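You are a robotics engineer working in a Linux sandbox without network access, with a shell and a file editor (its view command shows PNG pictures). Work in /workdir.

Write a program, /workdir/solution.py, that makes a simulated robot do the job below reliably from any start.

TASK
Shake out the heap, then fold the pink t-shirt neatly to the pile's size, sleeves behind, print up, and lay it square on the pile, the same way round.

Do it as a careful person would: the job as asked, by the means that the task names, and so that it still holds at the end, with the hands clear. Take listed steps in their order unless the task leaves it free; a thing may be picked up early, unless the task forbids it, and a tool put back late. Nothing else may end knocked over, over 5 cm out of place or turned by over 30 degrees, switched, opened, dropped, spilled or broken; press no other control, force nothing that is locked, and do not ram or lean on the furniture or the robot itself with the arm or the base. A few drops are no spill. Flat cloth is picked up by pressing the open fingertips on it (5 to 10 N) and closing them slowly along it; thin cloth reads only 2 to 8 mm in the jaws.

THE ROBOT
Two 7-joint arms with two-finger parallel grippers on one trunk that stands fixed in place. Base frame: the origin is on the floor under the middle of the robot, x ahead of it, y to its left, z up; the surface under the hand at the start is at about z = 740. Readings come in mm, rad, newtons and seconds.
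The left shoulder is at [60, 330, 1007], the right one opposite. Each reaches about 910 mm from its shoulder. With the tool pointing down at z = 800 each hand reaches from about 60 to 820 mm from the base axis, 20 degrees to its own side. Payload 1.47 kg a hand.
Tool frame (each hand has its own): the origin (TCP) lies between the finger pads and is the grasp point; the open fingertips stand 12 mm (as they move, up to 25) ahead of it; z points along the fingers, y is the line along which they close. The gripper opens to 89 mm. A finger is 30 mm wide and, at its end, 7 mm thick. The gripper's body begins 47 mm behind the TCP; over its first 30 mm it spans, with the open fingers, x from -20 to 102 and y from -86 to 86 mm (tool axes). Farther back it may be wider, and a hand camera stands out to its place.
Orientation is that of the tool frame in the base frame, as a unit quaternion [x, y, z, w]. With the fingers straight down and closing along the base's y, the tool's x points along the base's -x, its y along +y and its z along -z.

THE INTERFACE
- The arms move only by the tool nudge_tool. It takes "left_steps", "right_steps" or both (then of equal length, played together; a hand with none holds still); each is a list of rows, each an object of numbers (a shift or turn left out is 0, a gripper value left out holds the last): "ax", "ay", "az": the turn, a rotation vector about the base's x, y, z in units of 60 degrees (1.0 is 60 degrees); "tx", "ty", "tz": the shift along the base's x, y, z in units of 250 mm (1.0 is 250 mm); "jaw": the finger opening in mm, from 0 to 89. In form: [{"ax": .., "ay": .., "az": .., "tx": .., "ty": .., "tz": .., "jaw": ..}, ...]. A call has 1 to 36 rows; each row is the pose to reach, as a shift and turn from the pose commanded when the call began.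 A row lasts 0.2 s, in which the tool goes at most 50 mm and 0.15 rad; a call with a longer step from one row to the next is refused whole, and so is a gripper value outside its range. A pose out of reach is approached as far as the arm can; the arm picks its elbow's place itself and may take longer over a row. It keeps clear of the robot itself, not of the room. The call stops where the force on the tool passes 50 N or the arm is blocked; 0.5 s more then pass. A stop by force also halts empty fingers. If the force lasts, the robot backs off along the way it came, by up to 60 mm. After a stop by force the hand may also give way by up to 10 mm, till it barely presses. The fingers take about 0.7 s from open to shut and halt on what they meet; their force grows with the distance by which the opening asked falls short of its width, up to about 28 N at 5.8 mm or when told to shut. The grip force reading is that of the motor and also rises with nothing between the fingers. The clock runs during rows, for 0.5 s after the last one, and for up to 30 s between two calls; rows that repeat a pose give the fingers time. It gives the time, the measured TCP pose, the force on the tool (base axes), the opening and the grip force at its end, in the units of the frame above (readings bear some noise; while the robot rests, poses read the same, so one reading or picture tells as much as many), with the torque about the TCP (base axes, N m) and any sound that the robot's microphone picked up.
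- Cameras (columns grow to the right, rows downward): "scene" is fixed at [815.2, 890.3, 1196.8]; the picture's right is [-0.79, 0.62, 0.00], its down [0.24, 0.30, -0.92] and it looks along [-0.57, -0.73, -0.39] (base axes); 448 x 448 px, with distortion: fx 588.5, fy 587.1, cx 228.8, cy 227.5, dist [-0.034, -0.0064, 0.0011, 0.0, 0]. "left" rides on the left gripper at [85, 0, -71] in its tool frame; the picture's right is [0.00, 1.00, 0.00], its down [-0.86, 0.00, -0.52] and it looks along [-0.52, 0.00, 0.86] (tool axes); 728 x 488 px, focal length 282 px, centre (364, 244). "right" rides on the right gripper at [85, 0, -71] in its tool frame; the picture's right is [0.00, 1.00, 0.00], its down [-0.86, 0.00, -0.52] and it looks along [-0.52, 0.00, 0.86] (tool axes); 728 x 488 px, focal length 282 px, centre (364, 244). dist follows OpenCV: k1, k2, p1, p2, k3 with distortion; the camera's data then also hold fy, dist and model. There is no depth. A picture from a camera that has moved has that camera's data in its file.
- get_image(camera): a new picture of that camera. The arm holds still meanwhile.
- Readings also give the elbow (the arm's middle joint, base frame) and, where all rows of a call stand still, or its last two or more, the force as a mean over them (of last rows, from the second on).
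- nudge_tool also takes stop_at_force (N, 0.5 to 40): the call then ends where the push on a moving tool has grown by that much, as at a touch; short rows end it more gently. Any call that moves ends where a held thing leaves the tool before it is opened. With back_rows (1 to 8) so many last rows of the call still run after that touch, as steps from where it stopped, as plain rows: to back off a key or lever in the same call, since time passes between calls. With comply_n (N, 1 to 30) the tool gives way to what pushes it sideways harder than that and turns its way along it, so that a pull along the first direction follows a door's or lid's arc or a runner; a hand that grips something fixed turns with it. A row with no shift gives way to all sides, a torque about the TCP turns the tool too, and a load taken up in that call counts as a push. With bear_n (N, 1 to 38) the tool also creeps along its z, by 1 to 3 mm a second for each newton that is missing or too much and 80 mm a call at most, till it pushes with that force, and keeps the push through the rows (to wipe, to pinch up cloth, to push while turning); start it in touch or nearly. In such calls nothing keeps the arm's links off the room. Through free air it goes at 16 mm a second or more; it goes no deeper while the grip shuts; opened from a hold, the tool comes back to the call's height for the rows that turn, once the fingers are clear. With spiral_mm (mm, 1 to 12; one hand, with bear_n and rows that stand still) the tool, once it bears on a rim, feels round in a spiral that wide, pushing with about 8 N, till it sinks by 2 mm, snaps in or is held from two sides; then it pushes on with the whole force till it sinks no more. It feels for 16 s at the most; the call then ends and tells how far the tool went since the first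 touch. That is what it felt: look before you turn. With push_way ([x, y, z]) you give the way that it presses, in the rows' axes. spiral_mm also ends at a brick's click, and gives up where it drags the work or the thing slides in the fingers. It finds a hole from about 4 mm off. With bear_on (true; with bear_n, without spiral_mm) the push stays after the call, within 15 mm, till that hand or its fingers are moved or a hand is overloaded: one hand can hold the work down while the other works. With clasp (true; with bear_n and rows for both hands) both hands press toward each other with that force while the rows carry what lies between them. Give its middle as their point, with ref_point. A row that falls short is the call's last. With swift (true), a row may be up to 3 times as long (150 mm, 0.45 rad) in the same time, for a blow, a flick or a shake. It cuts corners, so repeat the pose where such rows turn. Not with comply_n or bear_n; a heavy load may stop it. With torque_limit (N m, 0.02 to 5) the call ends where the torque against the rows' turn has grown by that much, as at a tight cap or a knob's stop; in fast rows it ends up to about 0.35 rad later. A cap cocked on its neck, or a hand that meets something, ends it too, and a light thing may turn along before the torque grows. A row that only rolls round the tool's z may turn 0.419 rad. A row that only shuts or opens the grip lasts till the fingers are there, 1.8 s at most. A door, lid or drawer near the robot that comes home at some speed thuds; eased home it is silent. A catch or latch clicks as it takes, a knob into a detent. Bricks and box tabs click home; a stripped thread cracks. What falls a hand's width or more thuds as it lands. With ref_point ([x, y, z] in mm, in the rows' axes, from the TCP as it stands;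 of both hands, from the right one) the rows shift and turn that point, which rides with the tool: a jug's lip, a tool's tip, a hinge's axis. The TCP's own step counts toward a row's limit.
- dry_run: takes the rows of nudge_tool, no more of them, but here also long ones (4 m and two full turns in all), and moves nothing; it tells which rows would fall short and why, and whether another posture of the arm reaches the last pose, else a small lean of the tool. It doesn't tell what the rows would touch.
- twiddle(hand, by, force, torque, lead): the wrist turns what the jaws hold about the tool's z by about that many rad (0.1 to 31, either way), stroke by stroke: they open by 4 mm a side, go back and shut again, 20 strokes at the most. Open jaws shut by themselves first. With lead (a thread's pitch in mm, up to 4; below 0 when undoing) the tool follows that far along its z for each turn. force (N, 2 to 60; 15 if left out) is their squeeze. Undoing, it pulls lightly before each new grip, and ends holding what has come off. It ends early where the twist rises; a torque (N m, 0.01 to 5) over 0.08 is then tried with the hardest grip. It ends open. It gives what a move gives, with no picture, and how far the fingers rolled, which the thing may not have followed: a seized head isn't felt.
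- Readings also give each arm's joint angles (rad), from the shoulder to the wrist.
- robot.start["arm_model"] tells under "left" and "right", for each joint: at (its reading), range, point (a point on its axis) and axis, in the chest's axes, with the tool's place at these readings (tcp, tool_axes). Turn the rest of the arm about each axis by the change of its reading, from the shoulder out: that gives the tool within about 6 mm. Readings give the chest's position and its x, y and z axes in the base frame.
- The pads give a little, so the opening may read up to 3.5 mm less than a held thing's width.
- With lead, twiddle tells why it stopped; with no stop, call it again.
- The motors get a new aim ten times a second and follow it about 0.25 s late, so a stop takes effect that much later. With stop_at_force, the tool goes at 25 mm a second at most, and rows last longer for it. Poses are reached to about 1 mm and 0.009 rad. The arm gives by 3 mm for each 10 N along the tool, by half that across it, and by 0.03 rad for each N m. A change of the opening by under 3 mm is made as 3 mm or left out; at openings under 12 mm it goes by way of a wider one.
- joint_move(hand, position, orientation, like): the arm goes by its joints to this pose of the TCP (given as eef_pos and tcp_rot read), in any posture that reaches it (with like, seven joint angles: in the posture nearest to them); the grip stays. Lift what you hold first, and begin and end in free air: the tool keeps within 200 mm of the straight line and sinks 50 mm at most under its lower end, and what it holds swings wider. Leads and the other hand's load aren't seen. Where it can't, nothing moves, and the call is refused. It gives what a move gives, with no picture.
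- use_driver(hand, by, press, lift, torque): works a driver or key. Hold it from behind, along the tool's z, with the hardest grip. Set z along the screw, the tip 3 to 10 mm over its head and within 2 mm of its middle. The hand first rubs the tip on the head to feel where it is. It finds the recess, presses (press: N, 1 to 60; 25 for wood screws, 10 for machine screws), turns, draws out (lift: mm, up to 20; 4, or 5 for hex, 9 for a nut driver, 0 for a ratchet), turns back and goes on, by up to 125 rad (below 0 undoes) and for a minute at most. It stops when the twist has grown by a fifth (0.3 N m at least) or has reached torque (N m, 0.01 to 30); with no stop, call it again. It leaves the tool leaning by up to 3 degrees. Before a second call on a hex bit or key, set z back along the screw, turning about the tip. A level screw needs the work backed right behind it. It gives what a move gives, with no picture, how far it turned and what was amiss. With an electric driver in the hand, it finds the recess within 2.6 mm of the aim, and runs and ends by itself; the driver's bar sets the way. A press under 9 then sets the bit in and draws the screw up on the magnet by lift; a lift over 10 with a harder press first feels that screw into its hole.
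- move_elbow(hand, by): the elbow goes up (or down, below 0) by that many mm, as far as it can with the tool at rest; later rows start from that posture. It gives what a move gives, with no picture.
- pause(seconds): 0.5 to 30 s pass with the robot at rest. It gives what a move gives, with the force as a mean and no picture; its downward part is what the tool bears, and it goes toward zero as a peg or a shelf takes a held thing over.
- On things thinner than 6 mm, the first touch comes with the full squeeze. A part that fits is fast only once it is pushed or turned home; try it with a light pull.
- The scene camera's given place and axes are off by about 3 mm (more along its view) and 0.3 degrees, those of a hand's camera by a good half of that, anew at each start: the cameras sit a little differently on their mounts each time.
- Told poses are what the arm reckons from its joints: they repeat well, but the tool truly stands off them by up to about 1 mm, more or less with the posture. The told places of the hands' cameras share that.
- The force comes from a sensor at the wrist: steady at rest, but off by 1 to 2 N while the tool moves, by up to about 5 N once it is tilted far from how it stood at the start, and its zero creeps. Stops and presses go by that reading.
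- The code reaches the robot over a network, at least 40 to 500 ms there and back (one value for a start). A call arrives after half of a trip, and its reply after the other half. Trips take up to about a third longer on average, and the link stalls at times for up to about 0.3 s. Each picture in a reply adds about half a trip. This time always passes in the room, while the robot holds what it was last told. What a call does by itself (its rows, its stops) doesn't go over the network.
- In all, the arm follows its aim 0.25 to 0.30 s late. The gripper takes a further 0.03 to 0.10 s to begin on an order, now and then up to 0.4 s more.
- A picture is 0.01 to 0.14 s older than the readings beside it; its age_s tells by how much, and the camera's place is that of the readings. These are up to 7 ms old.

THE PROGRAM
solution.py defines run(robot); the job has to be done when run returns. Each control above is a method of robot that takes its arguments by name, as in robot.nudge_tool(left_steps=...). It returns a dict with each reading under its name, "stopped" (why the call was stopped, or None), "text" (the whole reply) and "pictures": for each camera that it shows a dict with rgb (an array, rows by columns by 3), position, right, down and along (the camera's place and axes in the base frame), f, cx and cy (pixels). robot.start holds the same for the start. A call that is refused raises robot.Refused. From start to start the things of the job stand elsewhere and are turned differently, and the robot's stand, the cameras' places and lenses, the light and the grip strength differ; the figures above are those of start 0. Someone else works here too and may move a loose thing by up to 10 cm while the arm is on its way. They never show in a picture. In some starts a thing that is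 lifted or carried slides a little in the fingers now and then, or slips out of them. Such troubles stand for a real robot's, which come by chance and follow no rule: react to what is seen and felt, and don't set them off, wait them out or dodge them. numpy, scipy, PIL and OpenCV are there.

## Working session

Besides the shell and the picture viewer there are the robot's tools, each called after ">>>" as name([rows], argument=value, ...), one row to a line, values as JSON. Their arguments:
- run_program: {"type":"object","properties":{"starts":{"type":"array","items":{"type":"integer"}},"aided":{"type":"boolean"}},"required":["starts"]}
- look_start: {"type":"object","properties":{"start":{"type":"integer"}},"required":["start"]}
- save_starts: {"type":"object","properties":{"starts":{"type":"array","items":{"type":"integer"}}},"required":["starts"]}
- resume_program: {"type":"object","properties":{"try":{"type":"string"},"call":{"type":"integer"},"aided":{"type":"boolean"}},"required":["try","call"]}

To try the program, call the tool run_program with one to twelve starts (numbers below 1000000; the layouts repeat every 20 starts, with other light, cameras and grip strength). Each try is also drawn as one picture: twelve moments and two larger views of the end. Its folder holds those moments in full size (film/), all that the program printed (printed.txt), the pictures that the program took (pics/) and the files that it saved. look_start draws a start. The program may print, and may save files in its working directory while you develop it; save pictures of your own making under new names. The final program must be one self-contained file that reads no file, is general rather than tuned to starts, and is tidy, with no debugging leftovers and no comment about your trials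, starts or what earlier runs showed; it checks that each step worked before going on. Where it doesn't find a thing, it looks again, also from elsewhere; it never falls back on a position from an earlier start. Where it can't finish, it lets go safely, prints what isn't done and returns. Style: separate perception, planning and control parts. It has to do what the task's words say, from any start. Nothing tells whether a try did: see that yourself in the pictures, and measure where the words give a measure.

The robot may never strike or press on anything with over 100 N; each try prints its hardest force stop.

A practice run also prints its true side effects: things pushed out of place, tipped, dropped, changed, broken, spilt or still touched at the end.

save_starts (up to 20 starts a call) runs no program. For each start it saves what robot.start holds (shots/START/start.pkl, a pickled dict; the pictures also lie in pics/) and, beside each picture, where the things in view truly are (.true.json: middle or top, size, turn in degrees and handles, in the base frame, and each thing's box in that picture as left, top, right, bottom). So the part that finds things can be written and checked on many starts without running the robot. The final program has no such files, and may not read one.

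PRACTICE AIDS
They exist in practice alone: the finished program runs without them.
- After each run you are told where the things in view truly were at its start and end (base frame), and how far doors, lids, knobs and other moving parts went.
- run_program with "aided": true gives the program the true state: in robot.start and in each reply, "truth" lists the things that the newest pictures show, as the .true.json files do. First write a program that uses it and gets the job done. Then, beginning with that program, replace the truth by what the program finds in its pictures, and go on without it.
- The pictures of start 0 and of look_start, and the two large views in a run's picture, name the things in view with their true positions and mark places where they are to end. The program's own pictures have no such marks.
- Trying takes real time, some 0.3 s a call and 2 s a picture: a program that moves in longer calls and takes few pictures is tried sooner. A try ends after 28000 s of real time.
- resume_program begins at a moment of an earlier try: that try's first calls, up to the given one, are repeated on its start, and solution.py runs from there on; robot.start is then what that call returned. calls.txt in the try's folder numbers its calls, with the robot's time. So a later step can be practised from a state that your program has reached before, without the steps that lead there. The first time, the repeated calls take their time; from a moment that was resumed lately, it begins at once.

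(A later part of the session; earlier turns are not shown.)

```bash
cd /workdir/dev; cat src/d_control.py src/z_debug.py; cat build.sh sum.sh
```

```text
# ======================================================================================
# Control
# ======================================================================================

HELD_OPENING = 1.2      # shut fingers read more than this with cloth between them


class Arms:
    """Moves the hands through poses and keeps their latest readings."""

    def __init__(self, robot):
        self.robot = robot
        self.readings = robot.start
        self.pose = {hand: self._measured(hand) for hand in HANDS}

    def _measured(self, hand):
        rotation = Rotation.from_quat(self.readings[hand + "_tcp_rot"])
        fingers = rotation.apply([0, 0, 1])
        tip = np.array(self.readings[hand + "_eef_pos"]) + FINGERTIP * fingers
        lean = unit(bearing(fingers)) * np.degrees(np.arctan2(length(fingers[:2]), -fingers[2]))
        upright = Rotation.from_rotvec([-lean[1], lean[0], 0.0], degrees=True) * rotation
        out = outward(hand, tip[:2])
        heading = out + wrapped(bearing(upright.apply([1, 0, 0])) - out)
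        return Pose(tip[:2], tip[2] - TABLE_Z, heading, lean, self.readings[hand + "_opening"])

    def force(self, hand):
        return np.array(self.readings[hand + "_wrist_force"], float)

    def holds(self, hand):
        return self.pose[hand].jaw == 0 and self.readings[hand + "_opening"] > HELD_OPENING

    def picture(self, hand):
        return self.robot.get_image(camera=hand)["pictures"][hand]

    def move(self, *stations, step=46.0, **options):
        """Goes through stations, each a {hand: Pose}, by rows of at most step mm.

        Returns whether it was stopped; a stop that was not asked for is a Setback.
        """
        rows = self._rows(stations, step, 0.42 if options.get("swift") else 0.14)
        while rows:
            count = min(len(rows), 36)
            while any(abs(row[hand].heading - self.pose[hand].heading) > 150 for row in rows[:count] for hand in row):
                count -= 1
            if self._play(rows[:count], options):
                if "stop_at_force" not in options:
                    raise Setback("a move was stopped: " + str(self.readings["stopped"]))
                return True
            rows = rows[count:]
        return False

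    def _rows(self, stations, step, turn):
        now = {hand: self.pose[hand] for hand in HANDS if any(hand in station for station in stations)}
        rows = []
        for station in stations:
            goal = {**now, **station}
            count = 1
            for hand in now:
                angle = np.radians(abs(goal[hand].heading - now[hand].heading)
                                   + length(goal[hand].lean - now[hand].lean))
                count = max(count, angle / turn, length(goal[hand].tcp() - now[hand].tcp()) / step)
            count = int(np.ceil(count))
            rows += [{hand: now[hand].toward(goal[hand], (k + 1) / count) for hand in now} for k in range(count)]
            now = goal
        return rows

    def _play(self, rows, options):
        steps = {}
        for hand in rows[0]:
            base = self.pose[hand]
            origin, unturn, jaw = base.tcp(), base.rotation().inv(), base.jaw
            steps[hand + "_steps"] = []
            for pose in (row[hand] for row in rows):
                values = np.append((pose.tcp() - origin) / 250.0,
                                   (pose.rotation() * unturn).as_rotvec(degrees=True) / 60.0)
                step = dict(zip(("tx", "ty", "tz", "ax", "ay", "az"), values.tolist()))
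                if abs(pose.jaw - jaw) > 1e-6:
                    step["jaw"] = jaw = float(np.clip(pose.jaw, 0.0, OPEN))
                steps[hand + "_steps"].append(step)
        self.readings = self.robot.nudge_tool(**steps, **options)
        stopped = bool(self.readings["stopped"])
        for hand, goal in rows[-1].items():
            measured = self._measured(hand)
            if stopped or length(measured.tcp() - goal.tcp()) > 12.0:
                stopped = True
                turned = (measured.rotation() * goal.rotation().inv()).magnitude() > 0.03
                goal = replace(measured if turned else goal, point=measured.point, height=measured.height,
                               jaw=goal.jaw if goal.jaw == self.pose[hand].jaw else measured.jaw)
            self.pose[hand] = goal
        return stopped

    def set_jaws(self, hands, jaw):
        self.move({hand: replace(self.pose[hand], jaw=jaw) for hand in hands})

    def pinch(self, poses, thickness):
        """Presses the open fingertips on cloth of at most that thickness and shuts them slowly."""
        self.move({hand: pose.raised(thickness + 65.0) for hand, pose in poses.items()},
                  {hand: pose.raised(thickness + 0.25 * length(pose.lean)) for hand, pose in poses.items()})
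        for hand, pose in poses.items():
            self.move({hand: pose.raised(-12.0)}, stop_at_force=5.0)
        self.move(*[{hand: replace(self.pose[hand].raised(-depth), jaw=pose.jaw * share) for hand, pose in poses.items()}
                    for depth, share in ((1.7, 1.0), (1.4, 0.7), (1.1, 0.4), (0.8, 0.0))])
        if not all(self.holds(hand) for hand in poses):
            raise Missed("the fingers shut on nothing")

    def carry(self, *stations, **options):
        """Moves with the cloth in the fingers and makes sure that it still is."""
        self.move(*stations, **options)
        if not all(self.holds(hand) for hand in stations[-1]):
            raise Setback("the cloth has left the fingers")

    def pull_taut(self, way, most):
        """Draws the left hand along a bearing till the cloth between the hands is straight."""
        start = self.pose["left"]
        goal = reaching("left", start.point + unit(way) * most, start.height, start.heading)
        for _ in range(3):
            if not self.move({"left": goal}, stop_at_force=2.5):
                break
            if (self.force("right") - self.force("left"))[:2] @ unit(way) > 2.0:
                break
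        return length(self.pose["left"].point - self.pose["right"].point)

    def shake(self, hands, depth, times=2):
        top = {hand: self.pose[hand] for hand in hands}
        low = {hand: pose.raised(-depth) for hand, pose in top.items()}
        self.carry(*[low, low, top, top] * times, step=145.0, swift=True)




import sys as _sys, time as _time, traceback as _tb
_LIMIT = globals().get('_LIMIT', 330)
class _Over(BaseException): pass
class _Spy:
    def __init__(s, robot):
        s._r = robot; s.start = robot.start; s.Refused = robot.Refused; s.n = 0; s.t = 0; s.k = 0
    def __getattr__(s, name):
        f = getattr(s._r, name)
        def call(**kw):
            t0 = _time.time(); r = f(**kw); s.n += 1; s.t = r.get('time', s.t)
            who = [fr.name for fr in _tb.extract_stack()[:-1] if fr.filename.endswith('solution.py')]
            who = '/'.join(w for w in who if w not in ('run', '_play', 'move', 'picture', '_run', 'advance', 'do', 'take_pictures'))
            line = f"#{s.n} t={s.t:.1f} r={_time.time()-t0:.0f} {who}"
            if name == 'get_image':
                c = kw['camera']; p = r['pictures'][c]; s.k += 1
                T = [{k: t[k] for k in ('own_corners', 'neck', 'lies_open', 'top_z')} for t in r.get('truth', []) if 'neck' in t]
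                line += f" PIC{s.k} {c} {T[0] if T and c == 'left' else ''}"
            else:
                for h in HANDS:
                    if h + '_steps' in kw or name != 'nudge_tool':
                        line += f" | {h[0].upper()}{len(kw.get(h + '_steps', []))} {[round(v) for v in r[h+'_eef_pos']]} F{r[h+'_wrist_force']} j{r[h+'_opening']} q{[round(v,1) for v in r[h+'_joint angles']]}".replace(', ', ',')
                if r.get('stopped') and 'as much as was asked' not in r['stopped']: line += ' STOP ' + r['stopped'][:150]
                extra = [l[:200] for l in r['text'].split('\n') if l and not l.startswith(('left_', 'right_', 'chest', 'time', 'stopped')) and 'joints allow' not in l]
                if extra: line += ' TEXT ' + str(extra)
            print(line)
            return r
        return call
_choose, _faults, _spy = choose_step, faults_of, None
def choose_step(shirt, pile, done, laid):
    step = _choose(shirt, pile, done, laid)
    print(f"STEP {step.kind} t={_spy.t:.0f} fit={match_flat_shape(shirt)[1]:.2f} hem={match_hem(shirt)[1]:.2f}", np.round(step.points).tolist(), step.half or '')
    if _spy.t > _LIMIT and step.kind not in ('halve', 'place') and not (step.kind == 'hem' and _spy.t < _LIMIT + 50): raise _Over
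    return step
def faults_of(stack, pile):
    f = _faults(stack, pile)
    print('PILE', pile.frame.origin.round(1).tolist(), round(pile.frame.way, 1), pile.size.round().tolist(), round(pile.height, 1))
    if stack:
        e = pile.frame.from_table(stack.frame.to_table(stack.outline))
        print('RESULT', f, 'h', round(stack.height - pile.height), 'turn', round(wrapped(stack.frame.way - pile.frame.way), 1), 'print', pile.print_frame.from_table(stack.print_frame.origin).round().tolist(), 'lo', e.min(0).round().tolist(), 'hi', e.max(0).round().tolist())
    else: print('RESULT', f)
    return f
_inspect = Job.inspect
def _insp(job):
    f = _inspect(job)
    arms = job.arms; p = arms.pose['right']
    for d in (60, -60):
        arms.move({'right': replace(p, point=p.point + [0, d])}); arms.picture('right')
    if f and globals().get('_ONCE', True): raise _Over
    return f
Job.inspect = _insp
_run = run
def run(robot):
    global _spy
    real = _sys.stdout; _sys.stdout = open('log.txt', 'w', buffering=1)
    _spy = _Spy(robot)
    try:
        _run(_spy)
    except _Over:
        print('OVER')
    except Exception as e:
        _tb.print_exc(file=_sys.stdout); print('CRASH', repr(e)[:100], file=real)
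    finally:
        _sys.stdout = real
#!/bin/bash
cd /workdir/dev/src
if [ "$1" = final ]; then cat a_*.py b_*.py c_*.py d_*.py e_*.py > ../../solution.py
else cat a_*.py b_*.py c_*.py d_*.py e_*.py $1 z_debug.py > ../../solution.py; fi
#!/bin/bash
cd /workdir; for d in $(ls -d runs/$1_start* | sort -V); do echo -n "${d#runs/}: "; grep -E "^STEP|^Starting|^OVER|^RESULT|^Not done|^CRASH" $d/log.txt | sed -E 's/STEP ([a-z]+) t=([0-9]+) fit=0?(\.[0-9]+) hem=0?(\.[0-9]+).*/\1(\3,\4)/; s/Starting afresh: /!/' | cut -c1-110 | tr '\n' ' '; echo; done
```

```bash
cd /workdir/dev; cat src/e_job.py
```

```text
# ======================================================================================
# The job
# ======================================================================================

MOST_STEPS = 30
MOST_PLACINGS = 3
# Where the left camera looks over the table and the right one down on the pile; the later pairs are second tries.
VIEWPOINTS = (([506.0, 480.0], [420.0, 50.0]), ([506.0, 380.0], [350.0, -20.0]), ([470.0, 680.0], [520.0, 120.0]))
LOOKING_LEAN = np.array([15.0, 0.0])


class Job:
    def __init__(self, robot):
        self.arms = Arms(robot)
        self.pile = None
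        self.table_edge = None
        self.done = []          # the kinds of the steps so far
        self.laid = None        # the frame in which the last of them laid the shirt down

    def take_pictures(self, left_point, right_point):
        """The left camera's view of the table and the right camera's picture from above."""
        arms = self.arms
        clear = {hand: replace(pose, height=max(pose.height + 20.0, 130.0)) for hand, pose in arms.pose.items()
                 if pose.height < 250.0}
        arms.move(clear, {"left": Pose(np.array(left_point), 477.0, 0.0, LOOKING_LEAN, OPEN),
                          "right": Pose(np.array(right_point), 350.0, 0.0, LOOKING_LEAN, OPEN)})
        return TableView(arms.picture("left")), arms.picture("right")

    def look(self):
        """Finds the pile and returns the shirt beside it, if there is one."""
        for viewpoint in VIEWPOINTS:
            view, from_above = self.take_pictures(*viewpoint)
            if self.pile is None:
                self.pile, self.table_edge = find_pile(from_above, view), view.near_edge()
            shirt = self.pile and find_shirt(view, self.pile)
            if shirt is not None:
                self.pile = self.pile.found_again(from_above)
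                return find_shirt(view, self.pile)
        if self.pile is None:
            raise NotFound("the pile")
        return None

    def inspect(self):
        """What is amiss with the shirt on the pile."""
        for shift in (0.0, 40.0):
            view, from_above = self.take_pictures([506.0, 400.0 + shift], self.pile.frame.origin - [57.0 - shift, 0.0])
            stack = find_pile(from_above, view)
            if stack is not None:
                break
        return faults_of(stack, self.pile)

    def draw_out(self, pinch, thickness):
        """Shakes the shirt by one point and draws it out over the table."""
        arms = self.arms
        end = np.array([self.table_edge + 110.0, max(330.0, self.pile.corners()[:, 1].max() + 120.0)])
        arms.pinch({"left": pinch}, thickness)
        arms.carry({"left": arms.pose["left"].raised(200.0)}, {"left": reaching("left", [450.0, 500.0], 540.0, 75.0)})
        arms.shake(["left"], 130.0)
        arms.carry({"left": reaching("left", end + unit(75.0) * 450.0, 480.0, 75.0)},
                   {"left": reaching("left", end, 15.0, 75.0)})

    def take_off_the_pile(self):
        pile = self.pile
        self.arms.move({"right": reaching("right", [330.0, -250.0], 320.0, 0.0, OPEN)})
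        point = pile.frame.to_table(pile.size / 2 - 35.0)
        self.draw_out(replace(pinching("left", point, pile.frame.way, PINCH_JAW), height=pile.height), 50.0)

    def shake_out(self, points):
        """Lifts the shirt by two points, pulls it taut between them and shakes it."""
        arms = self.arms
        span = Span(*points, SHAKING_PLACE.way)
        arms.pinch(span.pinches, 18.0)
        arms.carry(*span.lift_to(SHAKING_PLACE, SHAKING_HEIGHT))
        span.width = arms.pull_taut(SHAKING_PLACE.way + 90.0, max(500.0 - span.width, 10.0)) - 13.0
        arms.carry(span.at(SHAKING_PLACE, SHAKING_HEIGHT))
        arms.shake(HANDS, 100.0)
        return span

    def spread(self, points):
        span = self.shake_out(points)
        stroke = WIDE_STROKE if span.width > 2 * HEM[1] + 110.0 else LONG_STROKE
        end = stroke.end(span.width, self.table_edge, self.pile)
        self.arms.carry(*stroke.stations(span, end), step=40.0)
        return end

    def turn(self, points):
        span = self.shake_out(points)
        end, stations = plan_turn(span, self.table_edge, self.pile)
        self.arms.carry(*stations)
        return end

    def halve(self, points):
        """Lifts the shirt by the line of the fold and lays it down with the hem half underneath."""
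        span = Span(*points, HALVING_STROKE.way)
        end = HALVING_STROKE.end(span.width, self.table_edge - 10.0, self.pile)
        self.arms.pinch(span.pinches, 15.0)
        self.arms.carry(span.at(span.frame, 40.0), span.at(span.frame, 250.0), step=35.0)
        self.arms.carry(*HALVING_STROKE.stations(span, end), step=35.0)
        return end

    def place(self, half):
        arms, folds = self.arms, SideFolds(half, self.pile)
        arms.pinch(folds.pinches(), 22.0)
        arms.carry(*folds.lift(), *folds.carry(), step=35.0)
        arms.carry(*folds.carry() * 3, *folds.lay_left_side(), step=25.0)
        arms.carry(*folds.lay_middle(), step=25.0)

    def do(self, step, shirt):
        """Does a step and returns the frame in which two hands laid the shirt down, if they did."""
        if step.kind == "draw":
            point, = step.points
            return self.draw_out(pinching("left", point, bearing(point - shirt.centre), PINCH_JAW), 25.0)
        if step.kind == "place":
            return self.place(step.half)
        return {"turn": self.turn, "halve": self.halve}.get(step.kind, self.spread)(step.points)

    def let_go(self):
        shut = [hand for hand in HANDS if self.arms.pose[hand].jaw < PINCH_JAW]
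        if shut:
            self.arms.set_jaws(shut, PINCH_JAW)

    def put_down(self):
        """Lowers whatever hangs from the hands onto the free part of the table and lets go."""
        arms = self.arms
        holding = [hand for hand in HANDS if arms.holds(hand) and arms.pose[hand].height > 35.0]
        if holding:
            hand, other = holding[0], HANDS[1 - HANDS.index(holding[0])]
            aside = reaching(other, SHOULDER[other] * [6.0, 1.0 if other == "right" else 2.0], 350.0, jaw=OPEN)
            arms.set_jaws([other], PINCH_JAW)
            arms.move({other: arms.pose[other].raised(40.0)}, {other: aside})
            heading = arms.pose[hand].heading
            arms.move({hand: reaching(hand, arms.pose[hand].point, max(arms.pose[hand].height, 350.0), heading)},
                      {hand: reaching(hand, [480.0, 380.0], 350.0, heading)},
                      {hand: reaching(hand, [400.0, 340.0], 35.0, heading)})
        self.let_go()

    def advance(self):
        """Looks, does one step and returns what is still amiss."""
        shirt = self.look()
        if shirt is None:
            if not {"place", "setback"} & set(self.done[-1:]):
                raise NotFound("the shirt")
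            self.take_off_the_pile()
            kind, laid = "draw", None
        else:
            step = choose_step(shirt, self.pile, self.done, self.laid)
            kind, laid = step.kind, self.do(step, shirt)
        self.let_go()
        self.done.append(kind)
        self.laid = laid
        return self.inspect() if kind == "place" else ["it is not folded"]

    def run(self):
        """Returns what is amiss with the shirt in the end."""
        faults = ["it is not folded"]
        for _ in range(MOST_STEPS):
            try:
                faults = self.advance()
            except Missed:
                self.let_go()
                continue
            except Setback as setback:
                print("Starting afresh:", setback)
                self.done.append("setback")
                self.laid = None
                self.put_down()
                continue
            if not faults or self.done.count("place") >= MOST_PLACINGS:
                break
        return faults


def run(robot):
    job = Job(robot)
    try:
        faults = job.run()
    except NotFound as missing:
        faults = [f"{missing} was not found"]
    print("Not done: " + "; ".join(faults) if faults else "The shirt lies folded on the pile.")
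```

```bash
cd /workdir/dev; cat src/b_perception.py
```

```text
# ======================================================================================
# Perception
# ======================================================================================

CELL = 2.0                                   # side of a cell of the table map
MAP_X = np.arange(200.0, 950.0, CELL)        # rows of the map
MAP_Y = np.arange(-220.0, 1080.0, CELL)      # columns of the map
MAP_XY = np.stack(np.meshgrid(MAP_X, MAP_Y, indexing="ij"), axis=-1)


def to_cells(points):
    """Table points as OpenCV (column, row) coordinates of the map."""
    return ((np.asarray(points) - MAP_XY[0, 0]) / CELL)[..., ::-1]


def from_cells(cells):
    return np.asarray(cells, float)[..., ::-1] * CELL + MAP_XY[0, 0]


def grown(mask, by):
    """The mask grown by so many mm, or shrunk if that is negative."""
    size = 2 * int(round(abs(by) / CELL)) + 1
    change = cv2.dilate if by > 0 else cv2.erode
    return change(mask.astype(np.uint8), cv2.getStructuringElement(cv2.MORPH_ELLIPSE, (size, size))) > 0


def hull_of(points):
    """The mask of the convex hull of table points."""
    hull = cv2.convexHull(np.round(to_cells(points) * 8).astype(np.int32))
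    return cv2.fillPoly(np.zeros(MAP_XY.shape[:2], np.uint8), [hull], 1, shift=3) > 0


def within(radius, point):
    return np.linalg.norm(MAP_XY - point, axis=-1) < radius


def area_of(mask):
    return float(mask.sum()) * CELL**2


def outline_of(mask):
    contours, _ = cv2.findContours(mask.astype(np.uint8), cv2.RETR_EXTERNAL, cv2.CHAIN_APPROX_NONE)
    return from_cells(max(contours, key=cv2.contourArea)[:, 0])


def pieces_of(mask, least_area):
    """The connected parts of a mask, the largest first."""
    labels, _ = ndimage.label(mask)
    pieces = [labels == k for k in 1 + np.flatnonzero(np.bincount(labels.ravel())[1:] * CELL**2 >= least_area)]
    return sorted(pieces, key=area_of, reverse=True)


class TableView:
    """A hand camera's picture, mapped onto a level plane and sorted by colour."""

    def __init__(self, picture, height=5.0):
        self.picture, self.height = picture, height
        self.camera = np.asarray(picture["position"], float) - [0.0, 0.0, TABLE_Z]
        rgb, self.seen = self._mapped()
        logs = np.log(cv2.GaussianBlur(rgb, (0, 0), 0.6) + 4.0)
        red, blue = logs[..., 0] - logs[..., 1], logs[..., 2] - logs[..., 1]
        greenish = self.seen & (red < -0.03) & (rgb[..., 1] > 35)
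        if not greenish.any():
            raise NotFound("the table")
        # Measured against the table's own colour, hues do not depend on light or camera.
        red, blue = red - np.median(red[greenish]), blue - np.median(blue[greenish])
        light = logs[..., 1] - np.median(logs[..., 1][greenish])
        bare = self.seen & (np.hypot(red, blue) < 0.2) & (light > -1.2)
        self.table = self._table_top(bare)
        pink = self.seen & (red > 0.32) & (blue > 0.08) & (light > -1.6)
        self.cloth = self._cloth(pink, self.table & self.seen & ~bare & (light > -0.9) & ~pink, bare)
        yellowish = blue < (np.median(blue[pink]) if pink.any() else 0.0) - 0.38
        self.warm_print = self.cloth & self.table & (red > 0.15) & yellowish

    def _mapped(self):
        picture = self.picture
        rays = np.dstack([MAP_XY, np.full(MAP_XY.shape[:2], self.height)]) - self.camera
        depth = np.maximum(rays @ picture["along"], 1e-3)
        across, down = rays @ picture["right"] / depth, rays @ picture["down"] / depth
        col, row = picture["cx"] + picture["f"] * across, picture["cy"] + picture["f"] * down
        rows, cols = picture["rgb"].shape[:2]
        inside = (col > 1) & (col < cols - 2) & (row > 1) & (row < rows - 2)
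        clear_of_open_fingers = (down < 0.155) | ((np.abs(across) < 0.34) & (down < 0.6))
        rgb = cv2.remap(picture["rgb"].astype(np.float32), col.astype(np.float32), row.astype(np.float32),
                        cv2.INTER_LINEAR)
        return rgb, inside & clear_of_open_fingers

    @staticmethod
    def _table_top(bare):
        pieces = pieces_of(grown(bare, -4), 5000)
        if not pieces:
            raise NotFound("the table")
        return hull_of(np.vstack([outline_of(piece) for piece in pieces]))

    @staticmethod
    def _cloth(pink, other_colours, bare):
        """Pink, with the colours of the print in it or at its edge."""
        pink = grown(grown(pink, -2), 2)
        printed = grown(grown(other_colours, -4), 4) & grown(pink, 40)
        cloth = grown(grown(pink | printed, 3), -3)
        holes = ndimage.binary_fill_holes(cloth) & ~cloth
        return cloth | (holes & ~grown(grown(holes & bare, -8), 10))

    def near_edge(self):
        """The x of the table's edge on the robot's side."""
        return float(MAP_XY[self.table][:, 0].min()) - 4.0

    def appears_at(self, points, height):
        """Where points of that height show in the map."""
        share = (self.camera[2] - self.height) / (self.camera[2] - height)
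        return self.camera[:2] + (np.asarray(points) - self.camera[:2]) * share


def find_print(view, mask):
    """The print's arch, if all of it shows: a frame at its centre that points to the collar."""
    points = MAP_XY[grown(grown(view.warm_print & mask, 2), -2)]
    if len(points) * CELL**2 < 900.0:
        return None
    middle = points.mean(axis=0)
    offsets = points - middle
    terms = np.column_stack([2 * offsets, np.ones(len(points))])
    circle = np.linalg.lstsq(terms, (offsets**2).sum(axis=1), rcond=None)[0]
    centre, radius = middle + circle[:2], np.sqrt(circle[2] + circle[:2] @ circle[:2])
    spreads, axes = np.linalg.eigh(np.cov(offsets.T))
    is_half_ring = np.std(np.linalg.norm(points - centre, axis=1)) < 0.17 * radius
    if not (is_half_ring and 38.0 < radius < 56.0 and 0.68 < np.sqrt(spreads[1]) / radius < 0.82):
        return None
    return Frame(centre, bearing(axes[:, 0] * np.sign(axes[:, 0] @ (middle - centre))))


def height_of(point, view, other_point, other_view):
    """The height of a thing that shows at a point in one view and at another in a second view."""
    def slope(point, view):
        return (point - view.camera[:2]) / (view.camera[2] - view.height)

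    slopes = slope(point, view) - slope(other_point, other_view)
    gap = point + slope(point, view) * view.height - other_point - slope(other_point, other_view) * other_view.height
    return float(gap @ slopes / (slopes @ slopes))


@dataclass
class Pile:
    """Folded shirts, as seen from above."""
    frame: Frame            # at the middle, pointing to the collar
    size: np.ndarray        # along and across
    height: float
    print_frame: Frame
    outline: np.ndarray     # in its own frame

    def corners(self, margin=0.0):
        return self.frame.to_table((self.size / 2 + margin) * [[1, 1], [1, -1], [-1, -1], [-1, 1]])

    def distance_to(self, points):
        beyond = np.maximum(np.abs(self.frame.from_table(points)) - self.size / 2, 0.0)
        return np.linalg.norm(beyond, axis=-1)

    def silhouette(self, view):
        corners = self.corners(10.0)
        return hull_of(np.vstack([view.appears_at(corners, 0.0), view.appears_at(corners, self.height)]))

    def found_again(self, picture):
        """The pile where its print shows now, or as it was if the print is covered."""
        found = find_print(TableView(picture, self.height), within(170.0, self.print_frame.origin))
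        if found is None:
            return self
        return replace(self, frame=found.shifted(*self.print_frame.from_table(self.frame.origin)), print_frame=found)


def printed_packets(view):
    """The pieces of cloth that are small and show the whole print, each with the print's frame."""
    pieces = [piece for piece in pieces_of(view.cloth, 18000) if area_of(piece) < 52000]
    prints = [find_print(view, piece) for piece in pieces]
    return [(piece, found) for piece, found in zip(pieces, prints) if found is not None]


def squareness(mask):
    return area_of(mask) / np.prod(cv2.minAreaRect(outline_of(mask).astype(np.float32))[1])


def find_pile(picture_from_above, view_from_aside):
    """The squarest packet that lies print up; the two pictures together give its height."""
    view = TableView(picture_from_above, 40.0)
    packets = printed_packets(view)
    if not packets:
        return None
    mask, print_frame = max(packets, key=lambda packet: squareness(packet[0]))
    print_aside = find_print(view_from_aside, within(110.0, view_from_aside.appears_at(print_frame.origin, 40.0)))
    if print_aside is None:
        return None
    height = height_of(print_frame.to_table([30, 0]), view, print_aside.to_table([30, 0]), view_from_aside)
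    view = TableView(picture_from_above, height)
    mask = max(pieces_of(view.cloth, 1000), key=lambda piece: area_of(piece & mask))
    print_frame = find_print(view, mask)
    if print_frame is None:
        return None
    local = print_frame.from_table(outline_of(mask))
    low, high = local.min(axis=0), local.max(axis=0)
    middle = (low + high) / 2
    return Pile(print_frame.shifted(*middle), high - low, height, print_frame, local - middle)


@dataclass
class Shirt:
    view: TableView
    mask: np.ndarray
    outline: np.ndarray

    @property
    def centre(self):
        return MAP_XY[self.mask].mean(axis=0)

    def farthest(self, way, among=None):
        """The point of the outline that lies farthest along a bearing."""
        points = self.outline if among is None else among
        reach = points @ unit(way)
        best = points[np.argmax(reach)]
        return points[(reach > reach.max() - 2.0) & (np.linalg.norm(points - best, axis=1) < 20.0)].mean(axis=0)

    def tip_near(self, point, way, radius=50.0):
        """The same, on the stretch of the outline that is nearest to a point."""
        distances = np.linalg.norm(self.outline - point, axis=1)
        return self.farthest(way, self.outline[distances < distances.min() + radius])

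    def inward(self, point, depth):
        """A point that lies so far inside the outline from a point on it."""
        way = MAP_XY[self.mask & within(30.0, point)].mean(axis=0) - point
        return point + way / max(length(way), 1e-6) * depth

    def sides(self, frame, start, end):
        """How far across a frame the right and the left edge lie, over a stretch along it."""
        local = frame.from_table(MAP_XY[self.mask])
        rows = [local[np.abs(local[:, 0] - along) < CELL, 1] for along in np.linspace(start, end, 7)]
        return np.median([(row.min(), row.max()) if len(row) else (0.0, 0.0) for row in rows], axis=0)

    def back_edge(self, frame, across):
        """How far along a frame the back edge lies, at a place across it."""
        return self.sides(Frame(frame.origin, frame.way - 90), -across - 15, -across + 15)[0]

    def collar_end(self, frame):
        """How far along a frame that points to the collar the collar reaches."""
        local = frame.from_table(self.outline)
        return local[np.abs(local[:, 1]) < 70, 0].max(initial=0.0)


def find_shirt(view, pile):
    """The largest piece of cloth apart from the pile."""
    pieces = pieces_of(grown(grown(view.cloth & ~pile.silhouette(view), -3), 3), 6000)
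    return Shirt(view, pieces[0], outline_of(pieces[0])) if pieces else None


# One half of a t-shirt as it lies flat: (along the body from the hem, across from its middle).
HEM, ARMPIT, CUFF_LOW, CUFF_TOP, SHOULDER_END, COLLAR_SIDE, COLLAR_BACK = np.array(
    [[0, 138], [225, 140], [228, 187], [288, 205], [325, 130], [378, 43], [371, 0]], float)
PATTERN_STEP = 6.0
PATTERN_AXIS = np.arange(-60, 61) * PATTERN_STEP
PATTERN_GRID = np.stack(np.meshgrid(PATTERN_AXIS, PATTERN_AXIS, indexing="ij"), axis=-1)


def pattern(origin, *half):
    """A symmetric shape drawn on the pattern grid, with its origin at that place."""
    shape = np.vstack([half, np.array(half)[::-1] * [1, -1]]) + origin
    cells = ((shape - PATTERN_AXIS[0]) / PATTERN_STEP)[:, ::-1]
    image = np.zeros(PATTERN_GRID.shape[:2], np.uint8)
    return cv2.fillPoly(image, [np.round(cells * 8).astype(np.int32)], 1, shift=3) > 0


def best_match(shirt, weights, margin, elsewhere):
    """The frame in which the shirt's cells weigh the most, and that weight."""
    kernel = (weights - elsewhere).astype(np.float32)[margin:-margin, margin:-margin]
    mask, centre, best = shirt.mask.astype(np.float32), shirt.centre, (None, -np.inf)
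    for way in range(-180, 180, 3):
        frame = Frame(centre, float(way))
        cells = to_cells(frame.to_table(PATTERN_GRID)).astype(np.float32)
        turned = cv2.remap(mask, cells[..., 0], cells[..., 1], cv2.INTER_LINEAR)
        scores = cv2.matchTemplate(turned, kernel, cv2.TM_CCORR) + elsewhere * turned.sum()
        place = np.unravel_index(np.argmax(scores), scores.shape)
        if scores[place] > best[1]:
            best = frame.shifted(*(np.array(place) - margin) * PATTERN_STEP), float(scores[place])
    return best


def match_flat_shape(shirt):
    """Where the flat shape fits best, as a frame in the middle of the hem, and how well (1 is perfect)."""
    origin = np.array([-190.0, 0.0])
    body = pattern(origin, HEM, ARMPIT, SHOULDER_END, COLLAR_SIDE, COLLAR_BACK)
    flat = pattern(origin, HEM, ARMPIT, CUFF_LOW, CUFF_TOP, SHOULDER_END, COLLAR_SIDE, COLLAR_BACK)
    near_sleeve = ndimage.binary_dilation(flat & ~body, iterations=5)
    frame, score = best_match(shirt, np.where(flat, 1.0, np.where(near_sleeve, 0.0, -1.5)), 20, -1.5)
    return frame.shifted(*origin), score / flat.sum()


def match_hem(shirt):
    """The same for the square end of the body alone."""
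    origin = np.array([-60.0, 0.0])
    end = pattern(origin, HEM, HEM + [110, 0])
    rim = end & ~pattern(origin, HEM + [36, -36], HEM + [110, -36])
    around = pattern(origin, HEM + [-36, 36], HEM + [110, 36]) & ~end
    frame, score = best_match(shirt, np.where(rim, 1.0, np.where(around, -1.0, 0.0)), 28, 0.0)
    return frame.shifted(*origin), score / rim.sum()


def flat_print_up(shirt, frame, fit):
    """A frame at the middle of the chest if the shirt lies open with its print up and undistorted."""
    print_frame = find_print(shirt.view, shirt.mask)
    if fit < 0.84 or print_frame is None:
        return None
    skew = wrapped(print_frame.way - frame.way)
    chest = Frame(print_frame.origin, frame.way + skew / 2)
    right, left = shirt.sides(chest, -110.0, -45.0)
    smooth = (abs(skew) < 10 and abs(left + right) < 30 and left - right > 2 * HEM[1] - 20
              and 132 < shirt.collar_end(chest) < 170)
    return chest if smooth else None


@dataclass
class Half:
    """The shirt with its hem half folded behind."""
    frame: Frame            # on the fold below the middle of the print, pointing to the collar
    length: float


def find_half(shirt, pile):
    """The shirt as a Half, if it is folded squarely to the pile's length."""
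    print_frame = find_print(shirt.view, shirt.mask)
    if print_frame is None:
        return None
    right, left = shirt.back_edge(print_frame, -90.0), shirt.back_edge(print_frame, 90.0)
    skew = bearing([180.0, right - left])
    frame = Frame(print_frame.to_table([(right + left) / 2, 0.0]), print_frame.way + skew / 2)
    half = Half(frame, shirt.collar_end(frame))
    right, left = shirt.sides(frame, 10.0, 25.0)
    beside_collar = frame.from_table(shirt.outline)
    beside_collar = beside_collar[np.abs(beside_collar[:, 1]) < pile.size[1] / 2 + 20]
    square = (abs(skew) < 7 and min(left, -right) > HEM[1] - 22 and -12 < half.length - pile.size[0] < 26
              and beside_collar[:, 0].max() < half.length + 8)
    return half if square else None


def faults_of(stack, pile):
    """What is amiss with the shirt that tops a stack, against the pile as it was without it."""
    if stack is None:
        return ["it does not lie square with its print up"]
    edges = pile.frame.from_table(stack.frame.to_table(stack.outline))
    print_offset = pile.print_frame.from_table(stack.print_frame.origin)
    checks = {"it is not on the pile": stack.height - pile.height > 6,
              "it is not flat": stack.height - pile.height < 45,
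              "it is turned": abs(wrapped(stack.frame.way - pile.frame.way)) < 9,
              "it is off the middle": abs(print_offset[1]) < 17 and abs(print_offset[0]) < 24,
              "it is too large": (np.ptp(edges, axis=0) - pile.size).max() < 33,
              "it overhangs": (np.abs(edges) - pile.size / 2).max() < 25}
    return [fault for fault, fine in checks.items() if not fine]
```

```bash
cd /workdir; dev/sum.sh 019; for s in 3 9 16 19 8; do echo "== $s"; grep -nE "STEP place" -A12 runs/019_start$s/log.txt | cut -c1-420 | head -14; done
```

```text
019_start0: draw(.26,.59) stretch(.36,.65) turn(.68,.93) hem(.48,.82) !the cloth has left the fingers draw(.33,.73) stretch(.39,.61) cuffs(.73,.64) turn(.70,.90) turn(.68,.89) turn(.68,.87) hem(.47,.84) turn(.92,.94) OVER 
019_start2: draw(.26,.59) stretch(.36,.65) turn(.70,.94) hem(.48,.85) halve(.92,.93) place(.55,.65) RESULT ['it does not lie square with its print up'] OVER 
019_start3: draw(.26,.54) stretch(.27,.49) draw(.37,.71) stretch(.40,.62) cuffs(.75,.63) turn(.71,.90) hem(.53,.91) turn(.88,.94) hem(.54,.92) halve(.87,.98) place(.58,.70) !a move was stopped: None 
019_start4: draw(.26,.59) stretch(.35,.76) turn(.66,.95) hem(.51,.86) halve(.90,.93) place(.54,.66) RESULT ['it does not lie square with its print up'] OVER 
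019_start6: draw(.26,.55) stretch(.38,.67) !the cloth has left the fingers draw(.25,.57) stretch(.36,.69) !the cloth has left the fingers draw(.27,.54) stretch(.40,.66) draw(.56,.82) stretch(.34,.66) cuffs(.71,.67) turn(.74,.95) OVER 
019_start7: draw(.26,.60) stretch(.48,.66) cuffs(.67,.72) turn(.66,.93) hem(.50,.88) halve(.90,.89) place(.55,.64) RESULT [] h 33 turn -3.4 print [18.0, 1.0] lo [-92.0, -87.0] hi [99.0, 89.0] 
019_start8: draw(.26,.54) stretch(.41,.61) draw(.46,.65) stretch(.37,.72) cuffs(.89,.70) !a move was stopped: stopped in row 11 (left hand): the arm was blocked (arm near the other arm); the commande cuffs(.89,.70) !a move was stopped: stopped in row 11 (left hand): the arm was blocked (arm near the other arm); the commande cuffs(.89,.69) !a move was stopped: None cuffs(.89,.70) !a move was stopped: None cuffs(.89,.70) !a move was stopped: None cuffs(.89,.70) !a move was stopped: None cuffs(.89,.69) !a move was stopped: None draw(.89,.69) stretch(.50,.72) turn(.69,.92) hem(.47,.84) halve(.90,.93) place(.56,.65) !a move was stopped: stopped in row 2 (left hand): the arm was blocked (arm near the other arm); the commanded place(.56,.64) !a move was stopped: None place(.56,.64) !a move was stopped: None place(.56,.64) !a move was stopped: None place(.56,.65) !a move was stopped: None place(.56,.64) !a move was stopped: None place(.56,.64) !a move was stopped: None place(.56,.64) !a move was stopped: None place(.56,.64) !a move was stopped: None place(.56,.64) !a move was stopped: None place(.56,.64) !a move was stopped: None place(.56,.64) !a move was stopped: None place(.56,.64) !a move was stopped: None place(.56,.64) !a move was stopped: None Not done: it is not folded 
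019_start9: draw(.26,.59) stretch(.52,.67) turn(.66,.92) hem(.50,.92) halve(.93,.94) place(.53,.67) !a move was stopped: None draw(.23,.49) stretch(.43,.63) cuffs(.72,.70) turn(.70,.96) OVER 
019_start13: draw(.26,.58) stretch(.36,.69) turn(.66,.93) hem(.50,.89) halve(.90,.98) place(.54,.70) RESULT [] h 38 turn -0.9 print [11.0, 7.0] lo [-101.0, -79.0] hi [98.0, 88.0] 
019_start16: draw(.26,.55) stretch(.28,.49) draw(.44,.70) stretch(.43,.65) cuffs(.73,.64) turn(.72,.94) hem(.51,.86) turn(.92,.94) hem(.58,.89) halve(.88,.92) place(.55,.74) !a move was stopped: stopped in row 12 (left hand): the arm was blocked (arm near the other arm); the commande 
019_start18: draw(.26,.59) stretch(.32,.74) !the cloth has left the fingers draw(.23,.54) stretch(.43,.63) !the cloth has left the fingers draw(.35,.73) stretch(.39,.61) draw(.58,.71) stretch(.57,.64) !the cloth has left the fingers draw(.20,.55) stretch(.39,.67) !a move was stopped: stopped in row 1 (right hand): the force on the tool passed its limit at 50 N (the readin cuffs(.64,.70) OVER 
019_start19: draw(.26,.59) stretch(.47,.67) turn(.66,.89) hem(.50,.88) halve(.89,.91) place(.54,.67) !a move was stopped: None !a move was stopped: None place(.54,.67) !a move was stopped: None 
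== 3
136:STEP place t=369 fit=0.58 hem=0.70 [] Half(frame=Frame(origin=array([308.85227578, 422.70035465]), way=-0.9374139908190524), length=np.float64(202.87022970182082))
137-#126 t=374.5 r=7 place/pinch | L20 [480,362,915] F[0.3,0.1,0.2] j58.1 q[0.3,0.0,-0.3,2.2,-0.0,1.1,-0.1] | R20 [333,293,893] F[0.0,-0.4,-0.4] j58.1 q[1.1,0.7,0.3,1.2,-0.6,1.1,-1.1]
138-#127 t=376.4 r=4 place/pinch | L6 [477,339,788] F[0.1,0.3,0.3] j49.8 q[0.3,0.3,-0.3,2.2,0.1,0.9,-0.1] | R6 [316,341,789] F[-0.3,-0.2,-0.4] j51.3 q[1.2,1.1,0.3,1.0,-0.7,1.1,-1.5]
139-#128 t=378.3 r=12 place/pinch | R1 [316,341,769] F[0.0,-0.2,0.8] j47.1 q[1.2,1.1,0.3,1.0,-0.7,1.1,-1.5]
140-#129 t=380.1 r=10 place/pinch | L1 [478,339,769] F[0.5,-0.3,1.8] j49.8 q[0.3,0.3,-0.3,2.2,0.1,0.8,-0.1]
141-#130 t=387.4 r=48 place/pinch | L4 [478,339,770] F[0.0,0.4,6.9] j5.3 q[0.3,0.3,-0.3,2.2,0.1,0.8,-0.1] | R4 [317,341,770] F[0.3,-0.2,2.8] j3.4 q[1.2,1.1,0.3,1.0,-0.7,1.1,-1.5]
142-#131 t=391.9 r=36 place/carry | L23 [477,340,1103] F[0.1,0.1,-0.1] j5.3 q[1.4,-0.1,-1.4,1.6,-0.1,1.7,0.0] | R23 [318,333,1121] F[-0.2,-0.2,-0.1] j3.4 q[1.3,0.6,-0.1,1.0,-0.2,1.2,-1.8] TEXT ['left hand out of reach, approached as far as the arm can: row 12 (row 12: the arm would meet the other arm; short by 19.0 mm and 0.0 rad)']
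143-Starting afresh: a move was stopped: None
144-#132 t=393.1 r=8 put_down/set_jaws | R1 [318,333,1120] F[-0.3,-0.3,-0.2] j39.5 q[1.3,0.6,-0.1,1.0,-0.2,1.2,-1.8]
145-#133 t=393.9 r=5 put_down | R22 [318,333,1121] F[-0.2,-0.3,0.0] j39.5 q[1.3,0.6,-0.1,1.0,-0.2,1.2,-1.8] TEXT ['right hand out of reach, approached as far as the arm can: row 1 (row 1: the arm would meet the other arm; short by 40.0 mm and 0.0 rad)']
146-Traceback (most recent call last):
147-  File "solution.py", line 997, in run
148-    faults = self.advance()
== 9
69:STEP place t=188 fit=0.53 hem=0.67 [] Half(frame=Frame(origin=array([301.85033202, 448.47052046]), way=-1.7364555457200512), length=np.float64(197.8919839910274))
70-#64 t=194.7 r=6 place/pinch | L20 [470,381,915] F[-0.2,1.3,0.3] j58.1 q[0.4,-0.0,-0.5,2.2,-0.0,1.1,-0.1] | R20 [324,313,892] F[-0.3,0.5,0.4] j57.5 q[1.2,0.8,0.2,1.2,-0.7,1.2,-1.0]
71-#65 t=196.8 r=6 place/pinch | L6 [463,362,787] F[-0.1,1.0,0.1] j49.7 q[0.4,0.3,-0.5,2.3,0.2,0.8,-0.2] | R6 [306,366,790] F[-0.1,0.3,0.2] j50.0 q[1.3,1.2,0.3,0.8,-0.8,1.2,-1.5]
72-#66 t=198.9 r=19 place/pinch | R1 [306,367,769] F[0.3,0.4,2.0] j50.0 q[1.3,1.2,0.2,0.7,-0.8,1.2,-1.5]
73-#67 t=200.7 r=22 place/pinch | L1 [465,362,769] F[0.1,1.3,2.4] j49.7 q[0.4,0.3,-0.5,2.3,0.2,0.8,-0.2]
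74-#68 t=203.7 r=37 place/pinch | L4 [464,363,770] F[-0.4,1.8,7.3] j5.1 q[0.4,0.3,-0.5,2.3,0.2,0.8,-0.2] | R4 [306,368,771] F[0.3,1.0,2.9] j4.9 q[1.3,1.2,0.2,0.7,-0.8,1.2,-1.5]
75-#69 t=208.9 r=73 place/carry | L23 [477,124,1116] F[-0.2,1.3,-0.2] j5.1 q[0.5,0.1,-0.1,1.4,0.1,1.8,0.2] | R23 [336,137,1118] F[-0.3,0.4,0.3] j4.3 q[0.7,0.1,0.5,1.5,-0.2,1.4,-1.7] TEXT ['left hand out of reach, approached as far as the arm can: row 20 (row 20: the arm would meet the other arm; short by 26.0 mm and 0.017 rad)']
76-Starting afresh: a move was stopped: None
77-#70 t=210.3 r=17 put_down/set_jaws | R1 [336,138,1117] F[-0.1,0.4,0.3] j40.5 q[0.7,0.1,0.5,1.5,-0.2,1.4,-1.7]
78-#71 t=215.4 r=47 put_down | R22 [357,-289,1118] F[-0.2,0.3,0.0] j84.0 q[0.0,-0.6,0.1,2.1,0.0,1.6,-0.2]
79-#72 t=217.0 r=13 put_down | R2 [360,-329,1114] F[0.1,0.3,0.2] j88.8 q[-0.1,-0.6,0.0,2.1,0.0,1.6,-0.0]
80-#73 t=220.9 r=39 put_down | L16 [400,340,800] F[-0.1,1.2,0.6] j5.1 q[0.4,-0.1,-0.4,2.7,-0.1,0.5,-0.2]
81-#74 t=222.3 r=18 put_down/let_go/set_jaws | L1 [399,340,800] F[-0.2,1.0,0.5] j40.0 q[0.4,-0.1,-0.4,2.7,-0.1,0.5,-0.2]
== 16
136:STEP place t=353 fit=0.55 hem=0.74 [] Half(frame=Frame(origin=array([303.92656888, 416.57461879]), way=-0.8432205382544344), length=np.float64(208.35368349966498))
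137-#126 t=359.2 r=6 place/pinch | L19 [481,358,918] F[0.0,0.9,0.1] j56.4 q[0.4,-0.0,-0.4,2.2,-0.0,1.1,-0.1] | R19 [332,284,895] F[1.3,-0.3,0.4] j56.8 q[1.1,0.7,0.1,1.3,-0.4,1.1,-1.2]
138-#127 t=361.2 r=4 place/pinch | L6 [478,332,787] F[0.0,0.8,-0.2] j51.1 q[0.4,0.3,-0.4,2.2,0.1,0.9,-0.1] | R6 [314,334,788] F[1.1,-0.1,0.4] j51.1 q[1.2,1.0,0.2,1.0,-0.5,1.1,-1.6]
139-#128 t=363.0 r=9 place/pinch | R1 [315,334,767] F[1.1,0.3,1.6] j49.2 q[1.2,1.1,0.2,1.0,-0.5,1.0,-1.6]
140-#129 t=364.7 r=10 place/pinch | L1 [479,332,770] F[0.3,0.6,2.4] j47.1 q[0.4,0.3,-0.4,2.2,0.2,0.8,-0.1]
141-#130 t=367.4 r=21 place/pinch | L4 [479,332,772] F[0.3,0.5,6.6] j6.1 q[0.4,0.3,-0.4,2.2,0.2,0.8,-0.1] | R4 [315,335,769] F[1.3,0.0,4.2] j4.4 q[1.2,1.1,0.2,1.0,-0.5,1.0,-1.6]
142-#131 t=371.0 r=29 place/carry | L24 [477,338,1067] F[0.4,-0.1,-0.9] j6.1 q[1.3,-0.1,-1.2,1.8,-0.1,1.6,0.0] | R24 [313,335,1073] F[0.7,-0.4,3.7] j4.0 q[1.1,0.6,0.3,1.0,-0.4,1.2,-1.7] STOP stopped in row 12 (left hand): the arm was blocked (arm near the other arm); the commanded pose is now the measured one TEXT ['stops so far: 1']
143-Starting afresh: a move was stopped: stopped in row 12 (left hand): the arm was blocked (arm near the other arm); the commanded pose is now the measured one
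144-#132 t=372.0 r=8 put_down/set_jaws | R1 [314,335,1066] F[1.1,0.2,0.4] j40.1 q[1.1,0.6,0.3,1.0,-0.4,1.2,-1.7] TEXT ['stops so far: 1']
145-#133 t=373.0 r=6 put_down | R22 [313,334,1072] F[1.3,-0.2,0.9] j40.1 q[1.1,0.6,0.3,1.0,-0.4,1.2,-1.7] TEXT ['right hand out of reach, approached as far as the arm can: row 1 (row 1: the arm would meet the other arm; short by 34.0 mm and 0.0 rad)', 'stops so far: 1']
146-Traceback (most recent call last):
147-  File "solution.py", line 997, in run
148-    faults = self.advance()
== 19
69:STEP place t=168 fit=0.54 hem=0.67 [] Half(frame=Frame(origin=array([307.98067461, 462.95892369]), way=-0.058457375547162016), length=np.float64(196.07529649614753))
70-#64 t=174.8 r=8 place/pinch | L20 [476,402,929] F[0.1,0.2,0.2] j57.6 q[0.0,-0.0,-0.2,2.2,-0.0,1.1,-0.1] | R20 [334,315,901] F[1.0,-0.4,0.3] j57.6 q[1.1,0.8,0.2,1.1,-0.7,1.2,-0.9]
71-#65 t=176.6 r=3 place/pinch | L7 [471,381,851] F[-0.1,0.1,0.2] j49.5 q[0.0,0.1,-0.2,2.2,0.0,1.0,-0.1] | R7 [315,376,851] F[0.6,-0.2,-0.2] j49.5 q[1.3,1.3,0.2,0.4,-0.7,1.4,-1.6] TEXT ['right hand out of reach, approached as far as the arm can: row 5 (row 5: the arm is stretched; short by 6.0 mm and 0.035 rad)']
72-Starting afresh: a move was stopped: None
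73-#66 t=178.5 r=3 look | L21 [471,381,893] F[-0.1,0.0,0.4] j49.5 q[0.0,0.1,-0.2,2.2,-0.0,1.1,-0.1] | R21 [315,374,872] F[0.7,-0.1,-0.4] j49.5 q[1.3,1.3,0.2,0.4,-0.7,1.4,-1.6] TEXT ['right hand out of reach, approached as far as the arm can: row 1 (row 1: the arm is stretched; short by 20.0 mm and 0.0 rad)']
74-Starting afresh: a move was stopped: None
75-#67 t=183.5 r=7 look | L21 [495,463,1185] F[-0.1,0.2,0.3] j80.7 q[-0.0,-0.2,-0.3,1.6,0.0,1.5,-0.3] | R21 [397,103,1076] F[0.9,-0.3,-0.4] j80.7 q[1.7,0.1,-0.7,1.7,-0.2,1.2,0.5]
76-#68 t=185.0 r=2 look | L4 [500,480,1240] F[0.1,0.6,0.3] j88.9 q[-0.1,-0.1,-0.3,1.5,0.0,1.6,-0.3] | R4 [413,50,1113] F[0.3,-0.2,-0.1] j87.6 q[1.6,0.0,-0.7,1.7,-0.2,1.3,1.0]
77-#69 t=185.0 r=2 look PIC13 left {'own_corners': [[478.0, 614.0, 742.0], [456.0, 348.0, 742.0], [386.0, 317.0, 742.0], [425.0, 651.0, 744.0]], 'neck': [490.0, 457.0, 745.0], 'lies_open': 0.5, 'top_z': 770.0}
78-#70 t=185.0 r=1 look PIC14 right 
79:STEP place t=185 fit=0.54 hem=0.67 [] Half(frame=Frame(origin=array([308.09126426, 462.91186545]), way=0.03932169593168977), length=np.float64(195.8723765611965))
80-#71 t=191.1 r=7 place/pinch | L20 [477,401,928] F[0.0,0.2,0.2] j56.8 q[0.0,-0.0,-0.2,2.2,-0.0,1.1,-0.1] | R20 [334,315,901] F[0.7,-0.3,-0.1] j58.1 q[1.5,0.8,-0.3,1.2,-0.2,1.1,-1.1]
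81-#72 t=194.1 r=9 place/pinch | L7 [471,382,788] F[-0.1,0.0,0.4] j49.5 q[0.0,0.3,-0.1,2.3,0.0,0.8,-0.1] | R7 [315,381,791] F[0.9,-0.2,0.2] j49.5 q[1.4,1.4,-0.4,0.5,-0.1,1.2,-1.7]
82-#73 t=196.2 r=15 place/pinch | R1 [314,382,770] F[1.2,-0.9,1.5] j49.5 q[1.4,1.4,-0.4,0.4,-0.1,1.2,-1.7]
== 8
167:STEP place t=362 fit=0.56 hem=0.65 [] Half(frame=Frame(origin=array([300.8520368 , 434.19312664]), way=-2.678774004800396), length=np.float64(199.27837707552567))
168-#144 t=368.6 r=9 place/pinch | L20 [468,365,915] F[0.3,0.1,0.4] j55.6 q[-1.7,0.3,1.7,2.2,-0.4,1.1,0.2] | R20 [321,300,892] F[0.7,0.1,0.5] j57.6 q[1.2,0.7,0.2,1.3,-0.6,1.1,-1.0] TEXT ['stops so far: 2']
169-#145 t=370.4 r=2 place/pinch | L6 [469,366,912] F[-0.1,-0.3,0.2] j52.4 q[-1.5,1.1,1.8,2.1,-1.0,1.6,0.6] | R6 [321,302,888] F[0.9,-1.2,-1.2] j53.2 q[1.2,0.8,0.2,1.3,-0.6,1.1,-1.0] STOP stopped in row 2 (left hand): the arm was blocked (arm near the other arm); the commanded pose is now the measured one TEXT ['left hand out of reach, approached as far as the arm can: row 2 (row 2: the arm would meet the other arm; 
170-Starting afresh: a move was stopped: stopped in row 2 (left hand): the arm was blocked (arm near the other arm); the commanded pose is now the measured one
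171-#146 t=375.2 r=7 look | L21 [500,479,1240] F[0.2,0.6,-0.4] j86.8 q[-1.5,0.8,2.2,1.4,-0.9,1.9,0.3] | R21 [415,50,1115] F[0.0,-0.4,0.0] j86.8 q[1.0,0.0,-0.1,1.7,-0.2,1.3,0.9] TEXT ['stops so far: 3']
172-#147 t=375.2 r=1 look PIC35 left {'own_corners': [[491.0, 562.0, 742.0], [453.0, 278.0, 748.0], [403.0, 244.0, 742.0], [431.0, 570.0, 742.0]], 'neck': [493.0, 428.0, 747.0], 'lies_open': 0.51, 'top_z': 778.0}
173-#148 t=375.2 r=1 look PIC36 right 
174:STEP place t=375 fit=0.56 hem=0.64 [] Half(frame=Frame(origin=array([300.96417364, 433.93987219]), way=-2.5692422809381386), length=np.float64(200.98473790534723))
175-#149 t=380.5 r=7 place/pinch | L20 [471,365,916] F[0.2,-0.3,0.0] j56.0 q[-1.5,1.1,1.8,2.1,-1.0,1.6,0.6] | R20 [323,301,896] F[0.8,-0.2,0.9] j56.4 q[1.2,0.7,0.2,1.3,-0.6,1.1,-1.0] TEXT ['stops so far: 3']
176-#150 t=381.5 r=3 place/pinch | L6 [468,354,883] F[-0.2,-0.4,-0.4] j53.2 q[-1.4,1.1,1.7,2.1,-1.0,1.6,0.7] | R6 [318,315,883] F[0.9,-0.2,0.7] j53.6 q[1.2,0.8,0.2,1.2,-0.7,1.1,-1.1] TEXT ['right hand out of reach, approached as far as the arm can: row 2 (row 2: the arm would meet the other arm; short by 15.0 mm and 0.105 rad)', 'stops so far: 3']
177-Starting afresh: a move was stopped: None
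178-#151 t=386.5 r=7 look | L21 [498,474,1225] F[0.1,0.2,-0.1] j85.2 q[-1.6,0.9,2.2,1.4,-0.9,1.9,0.3] | R21 [409,62,1104] F[1.3,-0.3,1.1] j86.0 q[1.0,0.0,-0.1,1.7,-0.2,1.3,0.9] TEXT ['stops so far: 3']
179-#152 t=387.5 r=1 look | L1 [500,480,1241] F[-0.4,0.1,-0.5] j88.8 q[-1.6,0.8,2.2,1.4,-0.9,1.9,0.3] | R1 [414,50,1114] F[0.6,-0.4,0.6] j88.8 q[1.0,0.0,-0.1,1.7,-0.2,1.3,1.0] TEXT ['stops so far: 3']
180-#153 t=387.5 r=1 look PIC37 left {'own_corners': [[491.0, 562.0, 742.0], [453.0, 278.0, 748.0], [403.0, 244.0, 742.0], [431.0, 570.0, 742.0]], 'neck': [493.0, 428.0, 747.0], 'lies_open': 0.51, 'top_z': 778.0}
```

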